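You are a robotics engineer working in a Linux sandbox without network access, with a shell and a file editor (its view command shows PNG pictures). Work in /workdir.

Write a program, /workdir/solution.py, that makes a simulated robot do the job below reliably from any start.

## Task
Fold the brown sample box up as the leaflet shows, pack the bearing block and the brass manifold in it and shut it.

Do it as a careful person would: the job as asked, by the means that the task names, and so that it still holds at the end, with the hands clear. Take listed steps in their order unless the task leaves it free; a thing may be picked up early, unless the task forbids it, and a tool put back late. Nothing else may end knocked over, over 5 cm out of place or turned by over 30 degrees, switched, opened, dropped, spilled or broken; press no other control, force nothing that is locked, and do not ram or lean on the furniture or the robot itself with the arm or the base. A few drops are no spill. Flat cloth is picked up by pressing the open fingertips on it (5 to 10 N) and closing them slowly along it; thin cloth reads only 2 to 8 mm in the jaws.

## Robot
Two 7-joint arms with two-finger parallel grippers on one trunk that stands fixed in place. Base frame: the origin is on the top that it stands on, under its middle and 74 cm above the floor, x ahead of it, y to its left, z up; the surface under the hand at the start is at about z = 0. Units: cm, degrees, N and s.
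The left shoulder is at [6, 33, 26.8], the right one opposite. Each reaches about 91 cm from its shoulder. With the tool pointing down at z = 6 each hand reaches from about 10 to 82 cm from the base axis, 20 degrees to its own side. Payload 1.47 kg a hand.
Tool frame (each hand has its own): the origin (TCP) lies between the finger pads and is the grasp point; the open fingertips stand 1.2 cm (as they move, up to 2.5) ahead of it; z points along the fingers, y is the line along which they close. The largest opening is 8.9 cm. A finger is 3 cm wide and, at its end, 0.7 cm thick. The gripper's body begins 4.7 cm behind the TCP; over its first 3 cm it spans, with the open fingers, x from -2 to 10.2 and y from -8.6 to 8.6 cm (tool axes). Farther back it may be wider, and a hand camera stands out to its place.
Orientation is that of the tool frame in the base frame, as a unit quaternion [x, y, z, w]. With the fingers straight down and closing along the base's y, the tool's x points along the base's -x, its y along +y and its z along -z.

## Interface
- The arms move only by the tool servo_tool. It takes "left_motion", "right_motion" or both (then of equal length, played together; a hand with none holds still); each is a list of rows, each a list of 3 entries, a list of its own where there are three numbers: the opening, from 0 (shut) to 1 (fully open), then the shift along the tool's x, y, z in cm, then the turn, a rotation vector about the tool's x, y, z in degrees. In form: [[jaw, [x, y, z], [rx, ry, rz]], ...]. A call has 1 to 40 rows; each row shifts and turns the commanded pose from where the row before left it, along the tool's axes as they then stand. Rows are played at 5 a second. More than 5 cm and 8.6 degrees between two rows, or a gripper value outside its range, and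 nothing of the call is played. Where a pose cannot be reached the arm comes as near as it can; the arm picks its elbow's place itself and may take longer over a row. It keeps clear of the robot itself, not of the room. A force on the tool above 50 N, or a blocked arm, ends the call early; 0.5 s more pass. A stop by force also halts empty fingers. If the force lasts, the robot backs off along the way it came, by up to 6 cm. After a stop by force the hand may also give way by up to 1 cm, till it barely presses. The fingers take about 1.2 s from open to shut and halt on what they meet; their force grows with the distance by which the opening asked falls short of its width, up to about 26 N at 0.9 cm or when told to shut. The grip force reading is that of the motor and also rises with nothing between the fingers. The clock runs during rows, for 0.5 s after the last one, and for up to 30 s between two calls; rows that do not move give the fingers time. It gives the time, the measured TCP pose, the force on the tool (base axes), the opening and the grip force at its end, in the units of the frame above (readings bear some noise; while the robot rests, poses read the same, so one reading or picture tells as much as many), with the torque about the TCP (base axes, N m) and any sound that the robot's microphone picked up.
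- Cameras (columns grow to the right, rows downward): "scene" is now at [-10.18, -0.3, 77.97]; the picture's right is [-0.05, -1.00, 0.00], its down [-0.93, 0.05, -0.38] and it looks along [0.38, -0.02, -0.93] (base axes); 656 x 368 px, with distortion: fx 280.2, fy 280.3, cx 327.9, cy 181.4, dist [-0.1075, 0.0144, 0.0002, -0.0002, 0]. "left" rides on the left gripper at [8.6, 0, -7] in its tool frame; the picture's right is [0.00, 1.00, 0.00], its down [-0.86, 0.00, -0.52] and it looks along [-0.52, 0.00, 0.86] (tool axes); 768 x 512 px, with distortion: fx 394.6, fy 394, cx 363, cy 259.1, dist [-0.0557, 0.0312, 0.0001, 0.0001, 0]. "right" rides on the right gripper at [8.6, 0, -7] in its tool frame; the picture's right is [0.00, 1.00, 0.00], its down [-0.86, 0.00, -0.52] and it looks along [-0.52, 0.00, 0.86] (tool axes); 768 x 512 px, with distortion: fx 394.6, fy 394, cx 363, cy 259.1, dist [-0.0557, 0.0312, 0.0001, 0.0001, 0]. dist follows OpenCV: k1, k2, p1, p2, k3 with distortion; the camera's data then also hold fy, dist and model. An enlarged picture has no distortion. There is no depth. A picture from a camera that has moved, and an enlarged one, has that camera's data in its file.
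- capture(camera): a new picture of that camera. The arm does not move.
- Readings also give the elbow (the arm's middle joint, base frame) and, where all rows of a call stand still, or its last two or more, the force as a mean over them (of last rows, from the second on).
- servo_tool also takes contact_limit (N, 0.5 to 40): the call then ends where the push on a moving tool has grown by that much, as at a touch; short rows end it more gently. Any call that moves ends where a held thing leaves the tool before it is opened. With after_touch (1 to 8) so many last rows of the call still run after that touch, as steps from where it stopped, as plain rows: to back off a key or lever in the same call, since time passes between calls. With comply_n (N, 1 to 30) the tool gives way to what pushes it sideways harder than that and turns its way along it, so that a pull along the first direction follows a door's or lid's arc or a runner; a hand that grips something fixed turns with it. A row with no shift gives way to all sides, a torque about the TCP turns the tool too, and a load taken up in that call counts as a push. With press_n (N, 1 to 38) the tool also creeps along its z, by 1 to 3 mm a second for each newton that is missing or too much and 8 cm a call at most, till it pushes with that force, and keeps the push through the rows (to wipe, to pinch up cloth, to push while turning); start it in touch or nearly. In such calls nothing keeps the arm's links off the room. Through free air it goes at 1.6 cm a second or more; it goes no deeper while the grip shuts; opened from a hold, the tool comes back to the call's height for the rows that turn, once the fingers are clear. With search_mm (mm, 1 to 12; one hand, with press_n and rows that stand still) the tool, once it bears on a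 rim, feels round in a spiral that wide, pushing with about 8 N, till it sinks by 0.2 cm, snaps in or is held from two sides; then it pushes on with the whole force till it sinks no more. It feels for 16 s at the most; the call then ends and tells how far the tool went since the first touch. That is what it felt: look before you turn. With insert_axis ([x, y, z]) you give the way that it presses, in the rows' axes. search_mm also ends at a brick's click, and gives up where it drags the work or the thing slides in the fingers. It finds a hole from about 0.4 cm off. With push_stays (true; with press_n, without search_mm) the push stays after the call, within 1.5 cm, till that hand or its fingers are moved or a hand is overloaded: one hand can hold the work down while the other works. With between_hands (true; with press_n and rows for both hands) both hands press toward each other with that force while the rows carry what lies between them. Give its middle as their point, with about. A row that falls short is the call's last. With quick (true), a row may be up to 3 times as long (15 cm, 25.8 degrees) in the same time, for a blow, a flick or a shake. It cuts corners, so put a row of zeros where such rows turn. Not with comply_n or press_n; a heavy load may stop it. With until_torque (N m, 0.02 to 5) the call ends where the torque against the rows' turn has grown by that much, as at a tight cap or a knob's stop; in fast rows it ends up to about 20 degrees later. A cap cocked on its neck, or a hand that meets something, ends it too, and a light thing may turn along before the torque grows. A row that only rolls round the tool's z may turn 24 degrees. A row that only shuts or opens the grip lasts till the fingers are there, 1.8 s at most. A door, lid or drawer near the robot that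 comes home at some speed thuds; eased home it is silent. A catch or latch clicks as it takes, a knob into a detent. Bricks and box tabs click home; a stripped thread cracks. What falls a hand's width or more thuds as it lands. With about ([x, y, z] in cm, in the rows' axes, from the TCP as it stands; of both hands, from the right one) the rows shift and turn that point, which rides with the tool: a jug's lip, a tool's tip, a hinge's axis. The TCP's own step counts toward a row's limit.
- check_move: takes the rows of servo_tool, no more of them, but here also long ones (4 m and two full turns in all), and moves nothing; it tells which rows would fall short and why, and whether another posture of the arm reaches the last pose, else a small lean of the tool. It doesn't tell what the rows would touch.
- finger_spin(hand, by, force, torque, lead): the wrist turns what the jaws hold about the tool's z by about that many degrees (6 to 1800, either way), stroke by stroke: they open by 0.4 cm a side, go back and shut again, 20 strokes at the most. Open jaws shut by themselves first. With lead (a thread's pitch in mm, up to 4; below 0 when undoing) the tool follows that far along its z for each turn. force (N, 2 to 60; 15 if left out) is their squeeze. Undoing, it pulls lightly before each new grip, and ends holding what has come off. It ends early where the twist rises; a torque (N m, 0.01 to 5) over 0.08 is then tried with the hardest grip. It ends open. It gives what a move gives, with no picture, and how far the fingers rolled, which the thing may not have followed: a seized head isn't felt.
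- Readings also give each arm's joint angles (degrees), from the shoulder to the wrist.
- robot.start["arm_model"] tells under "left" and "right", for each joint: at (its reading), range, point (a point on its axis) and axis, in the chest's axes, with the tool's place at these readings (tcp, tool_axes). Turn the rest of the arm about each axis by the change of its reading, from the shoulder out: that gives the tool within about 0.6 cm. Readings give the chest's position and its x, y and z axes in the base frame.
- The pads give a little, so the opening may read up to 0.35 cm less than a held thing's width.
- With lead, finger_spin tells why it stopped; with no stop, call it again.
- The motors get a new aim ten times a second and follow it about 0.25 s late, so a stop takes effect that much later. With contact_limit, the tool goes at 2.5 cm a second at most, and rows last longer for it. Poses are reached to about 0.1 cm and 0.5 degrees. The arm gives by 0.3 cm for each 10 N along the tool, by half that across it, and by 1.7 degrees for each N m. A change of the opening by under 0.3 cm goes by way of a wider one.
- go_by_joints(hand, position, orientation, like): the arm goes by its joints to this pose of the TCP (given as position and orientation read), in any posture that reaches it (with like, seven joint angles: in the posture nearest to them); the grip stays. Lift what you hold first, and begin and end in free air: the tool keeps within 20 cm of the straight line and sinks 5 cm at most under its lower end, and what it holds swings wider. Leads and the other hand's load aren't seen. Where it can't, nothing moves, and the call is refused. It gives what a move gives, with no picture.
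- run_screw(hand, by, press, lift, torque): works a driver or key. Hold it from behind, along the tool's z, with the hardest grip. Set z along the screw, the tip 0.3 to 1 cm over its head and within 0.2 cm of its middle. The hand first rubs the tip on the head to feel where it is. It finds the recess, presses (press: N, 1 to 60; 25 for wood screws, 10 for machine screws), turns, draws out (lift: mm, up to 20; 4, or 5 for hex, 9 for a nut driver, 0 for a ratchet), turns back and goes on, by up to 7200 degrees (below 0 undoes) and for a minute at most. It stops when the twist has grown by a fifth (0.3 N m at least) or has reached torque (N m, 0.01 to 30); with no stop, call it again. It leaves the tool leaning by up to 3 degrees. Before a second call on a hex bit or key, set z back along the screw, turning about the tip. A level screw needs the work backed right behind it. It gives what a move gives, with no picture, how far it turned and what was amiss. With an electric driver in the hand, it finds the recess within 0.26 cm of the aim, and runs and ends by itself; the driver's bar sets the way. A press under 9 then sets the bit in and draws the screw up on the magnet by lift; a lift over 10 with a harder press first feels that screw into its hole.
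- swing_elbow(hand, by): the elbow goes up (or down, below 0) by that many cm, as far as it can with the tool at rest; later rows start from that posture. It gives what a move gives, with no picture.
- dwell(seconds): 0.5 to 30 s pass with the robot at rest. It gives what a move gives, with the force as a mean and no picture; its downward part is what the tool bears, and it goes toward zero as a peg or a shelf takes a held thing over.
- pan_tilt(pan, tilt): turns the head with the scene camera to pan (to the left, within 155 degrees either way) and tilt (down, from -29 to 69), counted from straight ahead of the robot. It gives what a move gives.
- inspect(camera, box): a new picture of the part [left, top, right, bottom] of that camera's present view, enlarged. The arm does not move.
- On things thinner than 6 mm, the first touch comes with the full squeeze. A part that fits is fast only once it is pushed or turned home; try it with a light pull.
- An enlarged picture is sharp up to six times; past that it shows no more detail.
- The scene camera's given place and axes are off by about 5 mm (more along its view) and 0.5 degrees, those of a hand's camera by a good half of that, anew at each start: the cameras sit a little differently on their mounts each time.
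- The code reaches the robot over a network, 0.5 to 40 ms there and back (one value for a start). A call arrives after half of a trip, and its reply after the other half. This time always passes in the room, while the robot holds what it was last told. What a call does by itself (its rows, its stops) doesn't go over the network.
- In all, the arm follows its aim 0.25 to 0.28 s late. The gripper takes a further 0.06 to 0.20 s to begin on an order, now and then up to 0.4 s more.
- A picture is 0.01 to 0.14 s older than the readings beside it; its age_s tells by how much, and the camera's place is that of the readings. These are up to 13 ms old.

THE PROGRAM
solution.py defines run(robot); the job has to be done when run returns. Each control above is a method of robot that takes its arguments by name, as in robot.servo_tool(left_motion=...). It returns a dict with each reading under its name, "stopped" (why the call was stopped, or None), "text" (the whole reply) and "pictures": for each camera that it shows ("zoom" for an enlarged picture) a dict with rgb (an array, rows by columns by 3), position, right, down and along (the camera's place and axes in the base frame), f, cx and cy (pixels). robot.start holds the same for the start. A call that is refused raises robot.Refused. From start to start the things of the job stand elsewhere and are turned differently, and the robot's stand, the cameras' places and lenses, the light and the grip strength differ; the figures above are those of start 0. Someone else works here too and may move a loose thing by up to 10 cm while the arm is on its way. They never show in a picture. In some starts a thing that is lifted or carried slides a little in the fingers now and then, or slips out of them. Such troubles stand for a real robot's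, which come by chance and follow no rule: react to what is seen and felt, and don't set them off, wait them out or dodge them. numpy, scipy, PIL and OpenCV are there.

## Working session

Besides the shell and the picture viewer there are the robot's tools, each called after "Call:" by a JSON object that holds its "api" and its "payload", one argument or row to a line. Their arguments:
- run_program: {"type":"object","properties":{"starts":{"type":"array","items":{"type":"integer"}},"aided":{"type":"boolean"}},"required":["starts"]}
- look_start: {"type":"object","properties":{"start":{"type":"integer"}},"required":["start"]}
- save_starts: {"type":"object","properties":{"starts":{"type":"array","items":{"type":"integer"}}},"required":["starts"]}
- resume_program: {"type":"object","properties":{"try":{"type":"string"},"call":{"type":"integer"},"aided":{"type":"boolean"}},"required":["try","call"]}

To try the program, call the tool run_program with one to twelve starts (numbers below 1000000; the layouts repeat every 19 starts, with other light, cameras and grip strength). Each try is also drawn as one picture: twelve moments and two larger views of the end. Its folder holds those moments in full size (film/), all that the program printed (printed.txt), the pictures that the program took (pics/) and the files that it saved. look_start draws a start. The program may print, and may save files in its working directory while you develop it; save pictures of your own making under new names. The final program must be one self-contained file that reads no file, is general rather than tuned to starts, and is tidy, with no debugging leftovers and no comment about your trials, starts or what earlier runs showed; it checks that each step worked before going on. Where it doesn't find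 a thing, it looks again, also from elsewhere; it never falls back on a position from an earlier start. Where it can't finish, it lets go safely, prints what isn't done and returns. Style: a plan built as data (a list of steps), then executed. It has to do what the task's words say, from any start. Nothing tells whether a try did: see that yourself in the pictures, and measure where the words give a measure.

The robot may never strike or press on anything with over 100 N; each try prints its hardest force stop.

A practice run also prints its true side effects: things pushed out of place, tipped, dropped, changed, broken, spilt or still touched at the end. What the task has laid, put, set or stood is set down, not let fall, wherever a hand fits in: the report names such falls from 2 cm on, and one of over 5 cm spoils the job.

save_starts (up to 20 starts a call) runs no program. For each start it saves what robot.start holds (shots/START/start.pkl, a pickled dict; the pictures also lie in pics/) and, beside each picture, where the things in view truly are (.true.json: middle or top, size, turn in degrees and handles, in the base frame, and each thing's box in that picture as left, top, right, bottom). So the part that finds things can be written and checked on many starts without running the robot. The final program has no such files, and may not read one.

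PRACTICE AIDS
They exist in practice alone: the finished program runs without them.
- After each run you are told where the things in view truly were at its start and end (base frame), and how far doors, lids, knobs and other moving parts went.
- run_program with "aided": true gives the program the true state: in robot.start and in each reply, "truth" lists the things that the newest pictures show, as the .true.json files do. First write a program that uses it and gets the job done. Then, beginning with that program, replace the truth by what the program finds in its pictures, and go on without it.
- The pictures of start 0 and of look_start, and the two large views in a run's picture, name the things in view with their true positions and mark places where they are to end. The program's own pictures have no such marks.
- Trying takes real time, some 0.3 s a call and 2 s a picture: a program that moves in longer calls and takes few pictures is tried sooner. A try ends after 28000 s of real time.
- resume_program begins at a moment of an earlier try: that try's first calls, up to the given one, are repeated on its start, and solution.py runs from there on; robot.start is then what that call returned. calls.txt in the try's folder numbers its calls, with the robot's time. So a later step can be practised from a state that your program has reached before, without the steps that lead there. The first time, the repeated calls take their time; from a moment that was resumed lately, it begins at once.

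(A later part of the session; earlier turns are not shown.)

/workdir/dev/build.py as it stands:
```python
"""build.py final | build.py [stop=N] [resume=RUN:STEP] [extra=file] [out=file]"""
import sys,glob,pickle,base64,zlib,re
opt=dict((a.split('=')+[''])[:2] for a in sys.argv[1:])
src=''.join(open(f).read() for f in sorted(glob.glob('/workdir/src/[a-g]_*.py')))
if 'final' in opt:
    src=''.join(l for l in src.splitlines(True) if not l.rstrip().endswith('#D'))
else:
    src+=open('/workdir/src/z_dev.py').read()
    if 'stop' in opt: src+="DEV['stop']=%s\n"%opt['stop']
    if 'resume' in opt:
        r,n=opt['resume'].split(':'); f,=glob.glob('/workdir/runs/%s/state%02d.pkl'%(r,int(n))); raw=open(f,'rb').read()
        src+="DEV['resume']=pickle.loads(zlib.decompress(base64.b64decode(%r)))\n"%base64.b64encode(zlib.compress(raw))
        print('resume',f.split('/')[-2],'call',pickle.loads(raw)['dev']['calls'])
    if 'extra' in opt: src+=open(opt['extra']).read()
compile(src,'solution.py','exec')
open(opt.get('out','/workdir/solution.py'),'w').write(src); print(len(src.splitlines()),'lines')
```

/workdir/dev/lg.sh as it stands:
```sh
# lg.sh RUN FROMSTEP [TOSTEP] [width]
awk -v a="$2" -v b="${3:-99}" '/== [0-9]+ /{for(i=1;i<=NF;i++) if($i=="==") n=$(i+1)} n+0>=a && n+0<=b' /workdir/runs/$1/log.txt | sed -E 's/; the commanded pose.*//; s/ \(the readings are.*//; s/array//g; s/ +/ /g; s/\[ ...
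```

```bash
cd /workdir; cat src/b_vision.py; cat dev/dry.py | head -120; head -30 /tmp/dry/log6.txt
```

```text
# ---------------------------------------------------------------- the things

Panel = namedtuple('Panel', 'outline parent hinge out', defaults=[None, (0, 0), 0])


class Shape:
    """Flat convex panels of one colour. Each hinges on its parent and lies toward the azimuth out when flat."""

    def __init__(self, colour, panels, low, high, grain, period=360):
        self.colour, self.panels, self.grain, self.period = colour, panels, grain, period
        self.corners, self.rims, self.within, self.without = {}, {}, {}, {}
        for name, panel in panels.items():
            self.corners[name] = np.vstack([at_height(panel.outline, z) for z in (low, high)])
            ends = at_height(panel.outline, 0)
            rim = [(a + part * (b - a), unit(b - a)) for a, b in zip(ends, np.roll(ends, 1, axis=0))
                   for part in np.linspace(0, 1, int(np.linalg.norm(b - a) / (0.7 * grain)) + 2)[1:-1]]
            points, along = np.array(rim).transpose(1, 0, 2)
            self.rims[name] = np.stack([points + low * Z, points + high * Z, points + low * Z + 0.1 * along], axis=1)
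            outward = np.cross(along, Z)
            outward *= grain * np.sign(((points - ends.mean(axis=0)) * outward).sum(axis=1, keepdims=True))
            self.within[name] = np.vstack([points - outward + z * Z for z in (low, high)])
            self.without[name] = np.vstack([points + 1.3 * outward + z * Z for z in (low, high)])
        for name, points in self.without.items():
            self.without[name] = points[~footprint(self.corners.values(), points, grain / 2)]

    def posed(self, parts, place, angles):
        """Points given for each flat panel, where they lie with the hinges at these angles."""
        frames = {None: (place.axes, place.origin)}
        for name, panel in self.panels.items():
            R, shift = frames[panel.parent]
            if angles.get(name):
                hinge, swing = np.r_[panel.hinge, CARD / 2], turn(heading(panel.out - 90), angles[name])
                R, shift = R @ swing, shift + R @ (hinge - swing @ hinge)
            frames[name] = R, shift
        return [parts[name] @ frames[name][0].T + frames[name][1] for name in parts]


class Thing:
    """A shape where it was last seen; home is where it was first found, and lost whether it may since have gone elsewhere.

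    A thing that has fallen from the fingers may lie on its side, which is another shape.
    """

    def __init__(self, name, shape, angles=(), place=None, on_side=None):
        self.name, self.shape, self.angles = name, shape, dict(angles)
        self.place = self.home = place
        self.ways_up = [shape, on_side] if on_side else [shape]
        self.lost = self.fallen = False

    def corners(self, place=None):
        return self.shape.posed(self.shape.corners, place or self.place, self.angles)

    def swept(self, to):
        """Points whose hull covers the thing on its straight way to a place."""
        return np.vstack([part for share in (0, 0.33, 0.67, 1) for part in self.corners(self.place.toward(to, share))])

    def rim(self, place=None, angles=None):
        return np.vstack(self.shape.posed(self.shape.rims, place or self.place, angles or self.angles))


def blank_panels():
    panels = {
        'bottom': Panel(rectangle(-8.65, 8.65, -8.15, 8.15), None, (0, 8.15), -90),
        'front': Panel(rectangle(-8.45, 8.45, -13.7, -8.15), 'bottom', (0, -8.15), -90),
        'strip': Panel(rectangle(-8.35, 8.35, -14.4, -13.7), 'front', (0, -13.7), -90),
        'inner': Panel([(-7.95, -19.6), (7.95, -19.6), (8.3, -14.4), (-8.3, -14.4)], 'strip', (0, -14.4), -90),
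        'back': Panel(rectangle(-8.1, 8.1, 8.15, 13.7), None, (0, 8.15), 90),
        'lid': Panel(rectangle(-8.2, 8.2, 13.7, 28.9), 'back', (0, 13.7), 90),
        'flap': Panel([(-7.55, 28.9), (7.55, 28.9), (6.4, 33.4), (-6.4, 33.4)], 'lid', (0, 28.9), 90)}
    ear = np.array([(8.8, 7.85), (13.75, 7.85), (13.75, 12), (12.75, 13.9), (8.8, 13.9)])
    wing = np.array([(8.2, 14.4), (10.2, 15.3), (11.9, 17.3), (12.65, 19.5), (12.65, 26.4), (8.2, 28.1)])
    for side, s in (('far', 1), ('near', -1)):
        panels[f'{side} wall'] = Panel(rectangle(8.65 * s, 13.9 * s, -8.1, 8.1), 'bottom', (8.65 * s, 0), 90 - 90 * s)
        panels[f'{side} tab'] = Panel(rectangle(3.1 * s, 6.3 * s, -19.9, -17.5), 'inner')
        panels[f'{side} wing'] = Panel(wing * (s, 1), 'lid', (8.2 * s, 0), 90 - 90 * s)
        for end, e in (('back', 1), ('front', -1)):
            panels[f'{side} {end} ear'] = Panel(ear * (s, e), f'{side} wall', (0, 7.85 * e), 90 * e)
    return panels


def brick(colour, length, width, low, high, grain=0.5):
    return Shape(colour, {'body': Panel(rectangle(-length / 2, length / 2, -width / 2, width / 2))}, low, high, grain, 180)


CARD = 0.3
AGREED = 0.7                     # share of a silhouette that has to agree with the views
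BLANK = Shape('card', blank_panels(), 0, CARD, 1.1)
BLOCK, BLOCK_ON_SIDE = brick('pale', 8.4, 4.4, 0, 1.7), brick('pale', 8.4, 1.7, 0, 4.4)
MANIFOLD, MANIFOLD_ON_SIDE = brick('pale', 6.0, 3.2, 0, 1.7), brick('pale', 6.0, 1.7, 0, 3.2)
STAPLER = brick('red', 13.8, 3.4, 3.4, 4.9, 0.6)
RAIL = brick('blue', 1.0, 100, 0, 8, 1.0)
LEAFLET = Shape('pale', {'foot': Panel(rectangle(-9.5, 9.7, -21, 21)),
                         'board': Panel(rectangle(-9.5, 21, -21, 21), 'foot', (-9.5, 0))}, 0, CARD, 1.4)
POST = brick('pale', 10, 9, 0, 70, 5)
FOOT = Shape('pale', {'body': Panel([7 * heading(azimuth)[:2] for azimuth in range(0, 360, 45)])}, 0, 20, 3)


# ---------------------------------------------------------------- seeing

def ramp(value, zero, one):
    return np.clip((value - zero) / (one - zero), 0, 1)


def sample(image, pixels):
    u, v = (np.float32(np.atleast_2d(pixels[..., i])) for i in (0, 1))
    return cv2.remap(image, u, v, cv2.INTER_LINEAR).reshape(pixels.shape[:-1])


class Camera:
    """What is learnt of a camera: the table's tint in it, and how it sits on its mount (shift and turn)."""

    def __init__(self, name):
        self.name, self.tint, self.mount = name, None, np.zeros(6)
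        self.trust = 0.2 if name == 'scene' else 1.0

    def slack(self, shape):
        """How far an edge may lie from where it is expected."""
        return 0.25 if self.mount.any() else max(0.25, 0.55 * shape.grain)


class View:
    """One picture. For each colour, its score is 1 where that shows, -1 on its background and 0 where neither does."""

    def __init__(self, camera, picture):
        self.camera, self.position = camera, np.array(picture['position'])
        self.axes = np.column_stack([picture['right'], picture['down'], picture['along']])
        self.focal, self.centre = np.array([picture['f'], picture['fy']]), np.array([picture['cx'], picture['cy']])
        self.distortion = picture['dist'][:2]
        rgb = cv2.GaussianBlur(np.float32(picture['rgb']), (0, 0), 0.7)
        logs, light = np.log(rgb + 4), rgb[..., 1]
        tints = logs[..., ::2] - logs[..., 1:2]
        if camera.tint is None:
            camera.tint = self.table_tint(tints)
        red, blue = np.float32(tints - camera.tint).transpose(2, 0, 1)
        lit = ramp(rgb.max(axis=2), 35, 50)
        ground = lit * ramp(np.hypot(np.maximum(red, 0), blue), 0.13, 0.05)
        table = ground * ramp(red, -0.14, -0.08)
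        brownish = lit * ramp(np.abs(blue + 0.55 * np.maximum(red, 0) + 0.03), 0.16, 0.11) * ramp(light, 240, 220)
        glare = ramp(light / (np.vdot(light, table) + 1e4) * (table.sum() + 70), 1.5, 1.7)
        crimson = lit * ramp(red, 0.5, 0.7) * ramp(blue, -0.3, -0.2)
        steel = lit * ramp(blue - 0.7 * red, 0.06, 0.12) * ramp(blue, 0.05, 0.1)
        others = np.maximum.reduce([ground, brownish * (1 - glare), crimson, steel])
        self.scores = {'card': brownish * (2 * ramp(red, 0.05, 0.29) - 1), 'red': 2 * crimson - 1, 'blue': steel - ground,
                       'pale': ramp(light, 45, 70) * (1 - others) - others, 'table': table}

    def table_tint(self, tints):
        """The table is the greenest of the large surfaces before the robot."""
        pixels = self.project(grid_of(5, 50, -35, 45, 1))
        seen = np.dstack([sample(tints[..., i].copy(), pixels) for i in (0, 1)])
        seen = seen[(seen[..., 0] > -0.58) & (seen[..., 0] < -0.1)]
        tint = np.median(seen[np.abs(seen[:, 0] - np.percentile(seen[:, 0], 25)) < 0.05], axis=0)
        return np.median(seen[np.linalg.norm(seen - tint, axis=1) < 0.08], axis=0)

    def project(self, points, mount=None):
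        mount = self.camera.mount if mount is None else mount
        local = (points - self.position) @ (self.axes @ Rotation.from_rotvec(np.radians(mount[3:])).as_matrix()) - mount[:3]
        flat = np.clip(local[..., :2] / np.maximum(local[..., 2:], 0.5), -4, 4)
        radius = np.minimum((flat ** 2).sum(axis=-1, keepdims=True), 2.5)
        return flat * (1 + radius * (self.distortion[0] + radius * self.distortion[1])) * self.focal + self.centre

    def cover(self, rims):
        """Which pixels these panels would fill."""
        mask = np.zeros(self.scores['card'].shape, np.float32)
        for rim in rims:
            cv2.fillConvexPoly(mask, cv2.convexHull(np.int32(16 * self.project(rim.reshape(-1, 3)))), 1, shift=4)
        return mask

    def silhouette(self, thing, angles=None):
        shape, angles = thing.shape, angles or thing.angles
        rims = shape.posed(shape.rims, thing.place, angles)
        corners = shape.posed(shape.corners, thing.place, angles)
        return self.cover(np.vstack([rim[:, :2].reshape(-1, 3), ends]) for rim, ends in zip(rims, corners))

    def edges(self, thing, reach):
        """For the points of the thing's rim that lie on its silhouette, the edge found within reach of each."""
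        rim = thing.rim()
        size = (rim[:, 0] - self.position) @ self.axes[:, 2] / self.focal[0]
        slit = 2 * int(np.clip(0.45 / np.median(size), 1, 10)) + 1
        mask = cv2.morphologyEx(self.silhouette(thing), cv2.MORPH_CLOSE, np.ones((slit, slit)))
        low, high, ahead = self.project(rim).transpose(1, 0, 2)
        normal = (ahead - low)[:, ::-1] * (1, -1)
        normal /= np.linalg.norm(normal, axis=1, keepdims=True) + 1e-9
        middle, spare = (low + high) / 2, np.abs(((high - low) * normal).sum(axis=1, keepdims=True)) / 2 + 2
        outward = sample(mask, middle - spare * normal) - sample(mask, middle + spare * normal)
        normal *= np.sign(outward)[:, None]
        face = np.int32(((high - low) * normal).sum(axis=1) > 0)
        pixel = np.where(face[:, None], high, low)
        inside = ((pixel > 6) & (pixel < np.array(mask.shape[::-1]) - 6)).all(axis=1)
        index = np.flatnonzero((np.abs(outward) > 0.9) & inside)
        if len(index) == 0:
            return Edges(index, index, np.zeros((0, 2)), np.zeros((0, 2)), np.zeros(0), 0, 0)
        face, pixel, normal, size = face[index], pixel[index], normal[index], size[index]
        span = int(np.clip(reach / np.median(size), 2, 50))
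        steps = np.arange(-span - 3, span + 4)
        profile = sample(self.scores[thing.shape.colour], pixel[:, None] + steps[:, None] * normal[:, None])
        window = np.lib.stride_tricks.sliding_window_view(profile, 7, axis=1)
        step = window[..., :2].mean(axis=2) - window[..., 5:].mean(axis=2)
        best = (step - 0.4 * np.abs(steps[3:-3]) / span).argmax(axis=1)
        rows = np.arange(len(index))
        offset = best - span + window[rows, best, 1:6].sum(axis=1) / 2
        found = step[rows, best] > 1.3
        right = found & (np.abs(offset) * size < self.camera.slack(thing.shape) + size)
        wrong = ~right & ((profile[:, 0] < -0.5) | (profile[:, -1] > 0.5))
        return Edges(index[found], face[found], (pixel + offset[:, None] * normal)[found], normal[found],
                     size[found], right.sum(), wrong.sum())


Edges = namedtuple('Edges', 'index face pixel normal size right wrong')


def fit(thing, views, hinges=(), cameras=(), reaches=(1.5, 0.8, 0.4)):
    """Lays the thing's silhouette on the edges in the views by its place, these hinges and these cameras' mounts.

    Returns the share of the silhouette that agrees with the views, 0 if too little of it shows.
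    """
    def unpack(values):
        mounts = dict(zip(cameras, values[3 + len(hinges):].reshape(-1, 6)))
        return Place(*values[:3]), {**thing.angles, **dict(zip(hinges, values[3:]))}, mounts

    def misses(values):
        place, angles, mounts = unpack(values)
        rim = thing.rim(place, angles)
        return np.concatenate([(values - prior) * stiffness] + [
            ((view.project(rim[e.index, e.face], mounts.get(view.camera)) - e.pixel) * e.normal).sum(axis=1)
            * e.size * view.camera.trust for view, e in zip(views, edges)])

    values = np.concatenate([thing.place, [thing.angles.get(name, 0) for name in hinges]] + [c.mount for c in cameras])
    stiffness = np.r_[0.05, 0.05, 0.02, np.full(len(hinges), 0.004), np.full(6 * len(cameras), 0.3)]
    prior = np.r_[values[:3 + len(hinges)], np.zeros(6 * len(cameras))]
    for reach in reaches:
        edges = [view.edges(thing, reach) for view in views]
        values = least_squares(misses, values, loss='soft_l1', f_scale=0.08, x_scale=0.05 / np.minimum(stiffness, 0.05), max_nfev=6).x
        values[3:3 + len(hinges)] = values[3:3 + len(hinges)].clip(-25, 120)
        thing.place, thing.angles, mounts = unpack(values)
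        for camera, mount in mounts.items():
            camera.mount = mount
    edges = [view.edges(thing, view.camera.slack(thing.shape) + 0.15) for view in views]
    right, wrong = (sum(getattr(e, count) * view.camera.trust for view, e in zip(views, edges)) for count in ('right', 'wrong'))
    return right / (right + wrong) if sum(e.right for e in edges) >= min(30, 0.4 * len(thing.rim())) else 0


def guess_angles(thing, views, changes):
    """Makes that change of the hinges' angles, if any, with which the silhouette covers the thing's colour best."""
    def cover(angles):
        return (sum(np.vdot(view.silhouette(thing, angles), view.scores[thing.shape.colour]) for view in views)
                - 2 * sum(abs(angle - thing.angles.get(hinge, 0)) for hinge, angle in angles.items()))
    thing.angles = max([{**thing.angles, **change} for change in ({}, *changes)], key=cover)


def search(thing, views, area, yaws, hidden=()):
    """The likeliest places in the area (x0, x1, y0, y1): a view shows the thing's colour there and its background around."""
    shape = thing.shape
    body, ring = (np.vstack(shape.posed(points, BASE, thing.angles)) for points in (shape.within, shape.without))
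    pick = np.random.default_rng(0).permutation
    body, ring = pick(body)[:80], pick(ring)[:80]
    points, weights = np.vstack([body, ring]), np.r_[np.full(len(body), 1 / len(body)), np.full(len(ring), -1 / len(ring))]
    levels, pitch = np.round(points[:, 2].clip(0) / 0.85) * 0.85, shape.grain
    pad = int(np.linalg.norm(points, axis=1).max() / pitch) + 2
    grid = grid_of(area[0] - pad * pitch, area[1] + pad * pitch, area[2] - pad * pitch, area[3] + pad * pitch, pitch)
    rows, columns = np.array(grid.shape[:2]) - 2 * pad
    found = []
    for view in views:
        score = view.scores[shape.colour].copy()
        for other in hidden:
            score[cv2.dilate(view.silhouette(other), np.ones((5, 5))) > 0] = 0
        plans = {z: sample(score, view.project(grid + z * Z)) for z in set(levels)}
        for yaw in yaws:
            total = np.zeros((rows, columns), np.float32)
            cells = np.int32(np.round(Place(0, 0, yaw).world(points)[:, :2] / pitch)) + pad
            for (i, j), z, weight in zip(cells, levels, np.float32(weights)):
                total += weight * plans[z][i:i + rows, j:j + columns]
            i, j = np.unravel_index(total.argmax(), total.shape)
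            found.append((total[i, j] + 0.2 * view.camera.trust, Place(*grid[i + pad, j + pad, :2], yaw), view))
    best = []
    for score, place, view in sorted(found, key=lambda entry: -entry[0]):
        if score > 0.6 and not any(view is seen_in and place.near(other, 3, 20) for _, other, seen_in in best):
            best.append((score, place, view))
    return best[:5]


def find(thing, views, area, yaws, hidden=(), hinges=()):
    """Searches for the thing and fits it. Returns whether it was found; if not, it stays where it was."""
    yaw, angles, fits = (thing.place or BASE).yaw, thing.angles, [(0, thing.shape, thing.place, thing.angles)]
    for shape in thing.ways_up if thing.fallen else [thing.shape]:
        thing.shape, thing.angles = shape, angles
        for score, place, view in search(thing, views, area, yaws, hidden):
            thing.place, thing.angles = place._replace(yaw=yaw + wrap(place.yaw - yaw, shape.period)), angles
            share = fit(thing, [view], hinges, reaches=shape.grain * np.array([2.5, 2, 1.5, 0.8]))
            if share > AGREED:
                fits.append((share + score / 2, shape, thing.place, thing.angles))
                if thing.fallen: log('      way', thing.ways_up.index(shape), view.camera.name, '%.2f %.2f' % (share, score), np.array(thing.place))  #D
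    merit, thing.shape, thing.place, thing.angles = max(fits, key=lambda entry: entry[0])
    return merit > 0


"""Kinematic dry run with real survey pictures."""
import sys,os,subprocess,inspect,time
os.makedirs('/tmp/dry',exist_ok=True); os.chdir('/tmp/dry')
exec(open('/tmp/sol.py').read())
VERB='-v' in sys.argv
def stack(): 
    f=sys._getframe(); out=[]
    while f: out.append(f); f=f.f_back
    return {f.f_code.co_name:f for f in out}
class Fake:
    class Refused(Exception): pass
    def __init__(s,n):
        s.n=n; s.start=pickle.load(open('/workdir/shots/%d/start.pkl'%n,'rb')); s.r=_slim(s.start); s.t=0; s.pics=[2,3,1,4,5]; s.worst={}; s.where={}; s.bad=[]
        s.arm={h:Linkage(s.start['arm_model'][h],np.array(s.start['chest position'])) for h in('left','right')}
        s.q={h:np.array(s.start[h+'_joint angles']) for h in s.arm}; s.w={h:OPEN for h in s.arm}
        s.cmd={h:Pose(np.array(s.start[h+'_position']),Rotation.from_quat(s.start[h+'_orientation']).as_matrix()) for h in s.arm}
    def reply(s):
        S=stack()
        for h in s.arm:
            w=s.w[h]
            if w<0.05:
                if 'carry' in S and 'way' in S['carry'].f_locals and S['carry'].f_locals['hand'].name==h: w=S['carry'].f_locals['carry'].way[0].opening
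                elif 'slide_leaflet' in S or 'tip_tray' in S: w=0.3
                elif 'lock_inner_wall' in S: w=0.9
            s.r.update({h+'_position':s.cmd[h].p,h+'_orientation':Rotation.from_matrix(s.cmd[h].R).as_quat(),h+'_joint angles':s.q[h],h+'_gripper_width':w,
                h+'_contact_force':(12*S['lift_edge'].f_locals['hinge'].axes[:,0] if 'lift_edge' in S else 30*Z)})
        s.r.update(time=s.t,stopped=None,text='',heard='click, click'); return dict(s.r)
    def servo_tool(s,left_motion=None,right_motion=None,**kw):
        rows={h:m for h,m in(('left',left_motion),('right',right_motion)) if m}; n=len(next(iter(rows.values()))); assert 1<=n<=40
        S=stack(); T=JOB.table; solids={}
        for t in T.things+T.stand:
            if t.place is None or t is T.box or (t is T.leaflet and 'slide_leaflet' in S) or ('carry' in S and S['carry'].f_locals['thing'] is t): continue
            if t in(T.block,T.manifold) and 'push_box' in S: continue
            c=t.corners(); parts=[np.vstack([c[0],c[0]*(1,1,0)])] if len(c)==1 else c; sides=[ConvexHull(p).equations for p in parts]
            solids[t.name+str(len(solids))]=(np.vstack(sides),np.cumsum([0]+[len(p) for p in sides[:-1]]))
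        for i in range(n):
            for h,m in rows.items():
                j,d,r=m[i]; assert np.linalg.norm(d)<=5 and np.linalg.norm(r)<=8.6 and 0<=j<=1,m[i]
                p,R,_=s.cmd[h]; s.cmd[h]=Pose(p+R@d,R@Rotation.from_rotvec(np.radians(r)).as_matrix()); s.w[h]=j*OPEN
                q=s.arm[h].solve(s.cmd[h],s.q[h])
                if q is None:
                    s.bad.append((STEP[0],h,s.cmd[h].p.round().tolist(),s.q[h].round().tolist())); q=s.arm[h].posture(s.cmd[h])
                if q is not None: s.q[h]=q
            B={h:s.arm[h].balls(s.q[h],s.w[h]) for h in s.arm}
            def rec(k,v):
                if v<s.worst.get((STEP[0],k),99): s.worst[STEP[0],k]=v; s.where[STEP[0],k]=[T.box.place.local(s.cmd[h].p).round().astype(int).tolist() for h in rows] if T.box.place else ''
            for h in rows:
                for k,(sides,starts) in solids.items(): rec(h[0]+'-'+k[:-1],(np.maximum.reduceat(B[h][:,:3]@sides[:,:3].T+sides[:,3],starts,axis=1).min(axis=1)-B[h][:,3]).min())
                rec(h[0]+'-q7',(175-abs(s.q[h][6]))/10); rec(h[0]+'-q4',(181-s.q[h][3])/5); rec(h[0]+'-q3',(60-abs(s.q[h][2]))/10)
            a,b=B.values(); rec('hands',(np.linalg.norm(a[:,None,:3]-b[:,:3],axis=2)-a[:,3:]-b[:,3]).min())
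        s.t+=0.2*n+0.5; return s.reply()
    def go_by_joints(s,hand,position,orientation,like):
        s.q[hand]=np.array(like); s.cmd[hand]=Pose(np.array(position),Rotation.from_quat(orientation).as_matrix()); s.t+=3; return s.reply()
    def swing_elbow(s,hand,by):
        q=s.arm[hand].posture(s.cmd[hand]); s.t+=2
        if q is not None and abs(q[6]-s.q[hand][6])<150: s.q[hand]=q
        return s.reply()
    def pan_tilt(s,**kw): return s.reply()
    def dwell(s,seconds): s.t+=seconds; return s.reply()
    def capture(s,camera):
        f='/workdir/runs/055_start%d/p%02d'%(s.n,s.pics.pop(0)); d=pickle.load(open(f+'.pkl','rb')); d['rgb']=cv2.imread(f+'.png')[...,::-1]
        return dict(pictures={camera:d})
keep=lambda *a:None
_views=Table.views
Table.views=lambda t,*n:_views(t,*n) if t.rig.robot.r.pics else []
Table.follow=lambda *a:True
_fit=fit
def fit(thing,views,*a,**k): return _fit(thing,views,*a,**k) if views else 1.0
guess_angles=lambda *a:None
STEP=[0]
def skipped(job,number,step):
    global JOB; JOB=job; STEP[0]=number; log('== %d %s cpu %.0f'%(number,step.name,time.process_time()))
for n in map(int,[a for a in sys.argv[1:] if a.isdigit()]):
    _LOG=open('log%d.txt'%n,'w'); DEV['time']=0; F=Fake(n); t0=time.process_time(); print('--- layout',n)
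    import contextlib; o=io.StringIO()
    with contextlib.redirect_stdout(o): run(F)
    print(o.getvalue()[:90].split('\n')[0]); print('sim %.0f s, cpu %.0f s'%(F.t,time.process_time()-t0))
    for k in sorted({k for k,_ in F.worst}):
        w={n:v for (m,n),v in F.worst.items() if m==k and v<1.2}
        if w: print('  ',k,PLAN[k].name,' '.join('%s %.1f'%x+(str(F.where[k,x[0]]).replace(' ','') if VERB and x[1]<0.5 else '') for x in w.items()))
    for b in F.bad[:3]: print('   UNREACHED',b)
    if F.bad: print('   unreached in steps',sorted({b[0] for b in F.bad}))
    0 == 0 look over the table cpu 1
    6    by joints right [  50.    9.    0.   77.    0.   93. -130.] [-29. -62.  -4. 134.  13.  81. -30.]
   14    by joints left [-32. -20.   1. 109.   0.  91. 148.] [-29. -62.  -4. 134.  13.  81. -30.]
   23   <0> leaflet (46.1 8.7 -42.9)   
   23   <0> rail (23.5 -48.2 -45.0)   
   23   <0> box (24.9 29.3 -35.0)   
   23   <0> stapler (20.2 -14.8 32.9)   
   23   <0> bearing block (36.8 -21.2 55.3)   
   23   <0> manifold (58.7 41.7 -41.5)   
   23 == 1 move the leaflet away cpu 3
   23    leaflet to [ 67.23  10.2  -45.03] 44.284753108655295
   23    slide right [  3.5  -20.    22.67] [-0.35  0.71 -0.61] [0.35 0.71 0.61] [ 67.23  10.2  -45.03]
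   41 == 2 clear the work area cpu 4
   44    by joints left [-33. -29. -11. 126.  18.  60. -49.] [ 71.   3.  -0.  90.   0.  87. 104.]
   48    carry stapler 0 left [66.   42.   77.86] [6, 6, 6, 6, 6, 6, 6, 6, 6, 6, 6, 6, 6, 6, 6, 6, 6, 6, 6, 6, 6, 6, 6, 6, 6, 6, 6, 6, 6, 6, 6] z [ 0.  0. -1.]
   60    set l tip [66.5  44.35  0.13] err [0. 0. 0.] F [ 0  0 30] w 3.4 [-11  42   0  91   0  47  67]
   68    carry bearing block 0 left [56.   52.   55.31] [6, 6, 6, 6, 6, 6, 6, 11, 11, 11, 11, 11, 6, 6, 6, 6, 6, 6, 6, 6, 6, 6, 6, 11, 11, 11, 11, 11, 11, 11, 6] z [ 0.  0. -1.]
   81    set l tip [56.   52.    0.03] err [0. 0. 0.] F [ 0  0 30] w 4.4 [-21  29   0 113   0  37  34]
   82 == 3 lay the blank out cpu 16
   82    drag [('left', (0, 27, 0), array([ 0.,  0., -1.])), ('right', (4.5, -16, 0), array([ 0.,  0., -1.]))] [ 25.51  20.05 -24.79]
   86    by joints right [-41. -28.  -4. 126.  22.  61. -52.] [74.  2. -1. 91.  0. 87. 91.]
   94    pressed l tip [40.38 51.44 -0.05] err [0. 0. 0.] F [ 0  0 30] w 0.0 [-28   9   0 146   0  25 -46]
   94    pressed r tip [19.42 13.63 -0.05] err [0. 0. 0.] F [ 0  0 30] w 0.0 [ 74  22   0 125   0  32  91]
  101    dragged l tip [36.06 43.06 -0.05] err [0. 0. 0.] F [ 0  0 30] w 0.0 [-19  -1   0 160   0  21 -24]
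  101    dragged r tip [23.61  1.66 -0.05] err [0. 0. 0.] F [ 0  0 30] w 0.0 [ 63   9   0 146   0  25  68]
  102    drag [('left', (0, 27, 0), array([ 0.,  0., -1.])), ('right', (0, -12.3, 0), array([ 0.,  0., -1.]))] [26.57  4.01 -7.15]
  108    pressed l tip [36.83 44.56 -0.05] err [ 0. -0.  0.] F [ 0  0 30] w 0.0 [-21   0   0 158   0  22 -33]
  108    pressed r tip [20.36  8.88 -0.05] err [ 0. -0.  0.] F [ 0  0 30] w 0.0 [ 71  17   0 135   0  29  83]
  120    dragged l tip [28.54 27.85 -0.05] err [0. 0. 0.] F [ 0  0 30] w 0.0 [ 12 -18   1 177   1  21  21]
  120    dragged r tip [ 25.97 -11.36  -0.05] err [-0.  0.  0.] F [ 0  0 30] w 0.0 [ 48  -5  -1 165   0  20  39]
```

```bash
cd /workdir; python dev/build.py final; python -m pyflakes solution.py 2>&1 | head; wc -l solution.py; grep -n "#D\|log(\|show(\|told(\|keep(\|note(" solution.py; tail -c 300 solution.py | cat -A | tail -8; python dev/build.py; cat dev/tr.sh; nproc
```

```text
1719 lines
python3.13: No module named pyflakes
1719 solution.py
309:        logs, light = np.log(rgb + 4), rgb[..., 1]
ob = Job(robot)$
    for number, step in enumerate(PLAN):$
        if not attempt(job, step):$
            attempt(job, Step('let go', Job.let_go))$
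            print('Not done: ' + '; '.join(left.name for left in PLAN[number:]) + '.')$
            return$
    print('The box is folded, packed and shut.')$
1828 lines
for r in runs/$1_*; do echo "--- $r"; sh dev/lg.sh $(basename $r) 0 99 ${2:-130} | awk '/== [0-9]+ /{n=$3} {print "s" n, $0}' | grep -E "TROUBLE|>>|PRINT|LOST|END|Error" | grep -vE "click|as much as was asked|row [45] \(.* the held thing left"; done
2
```

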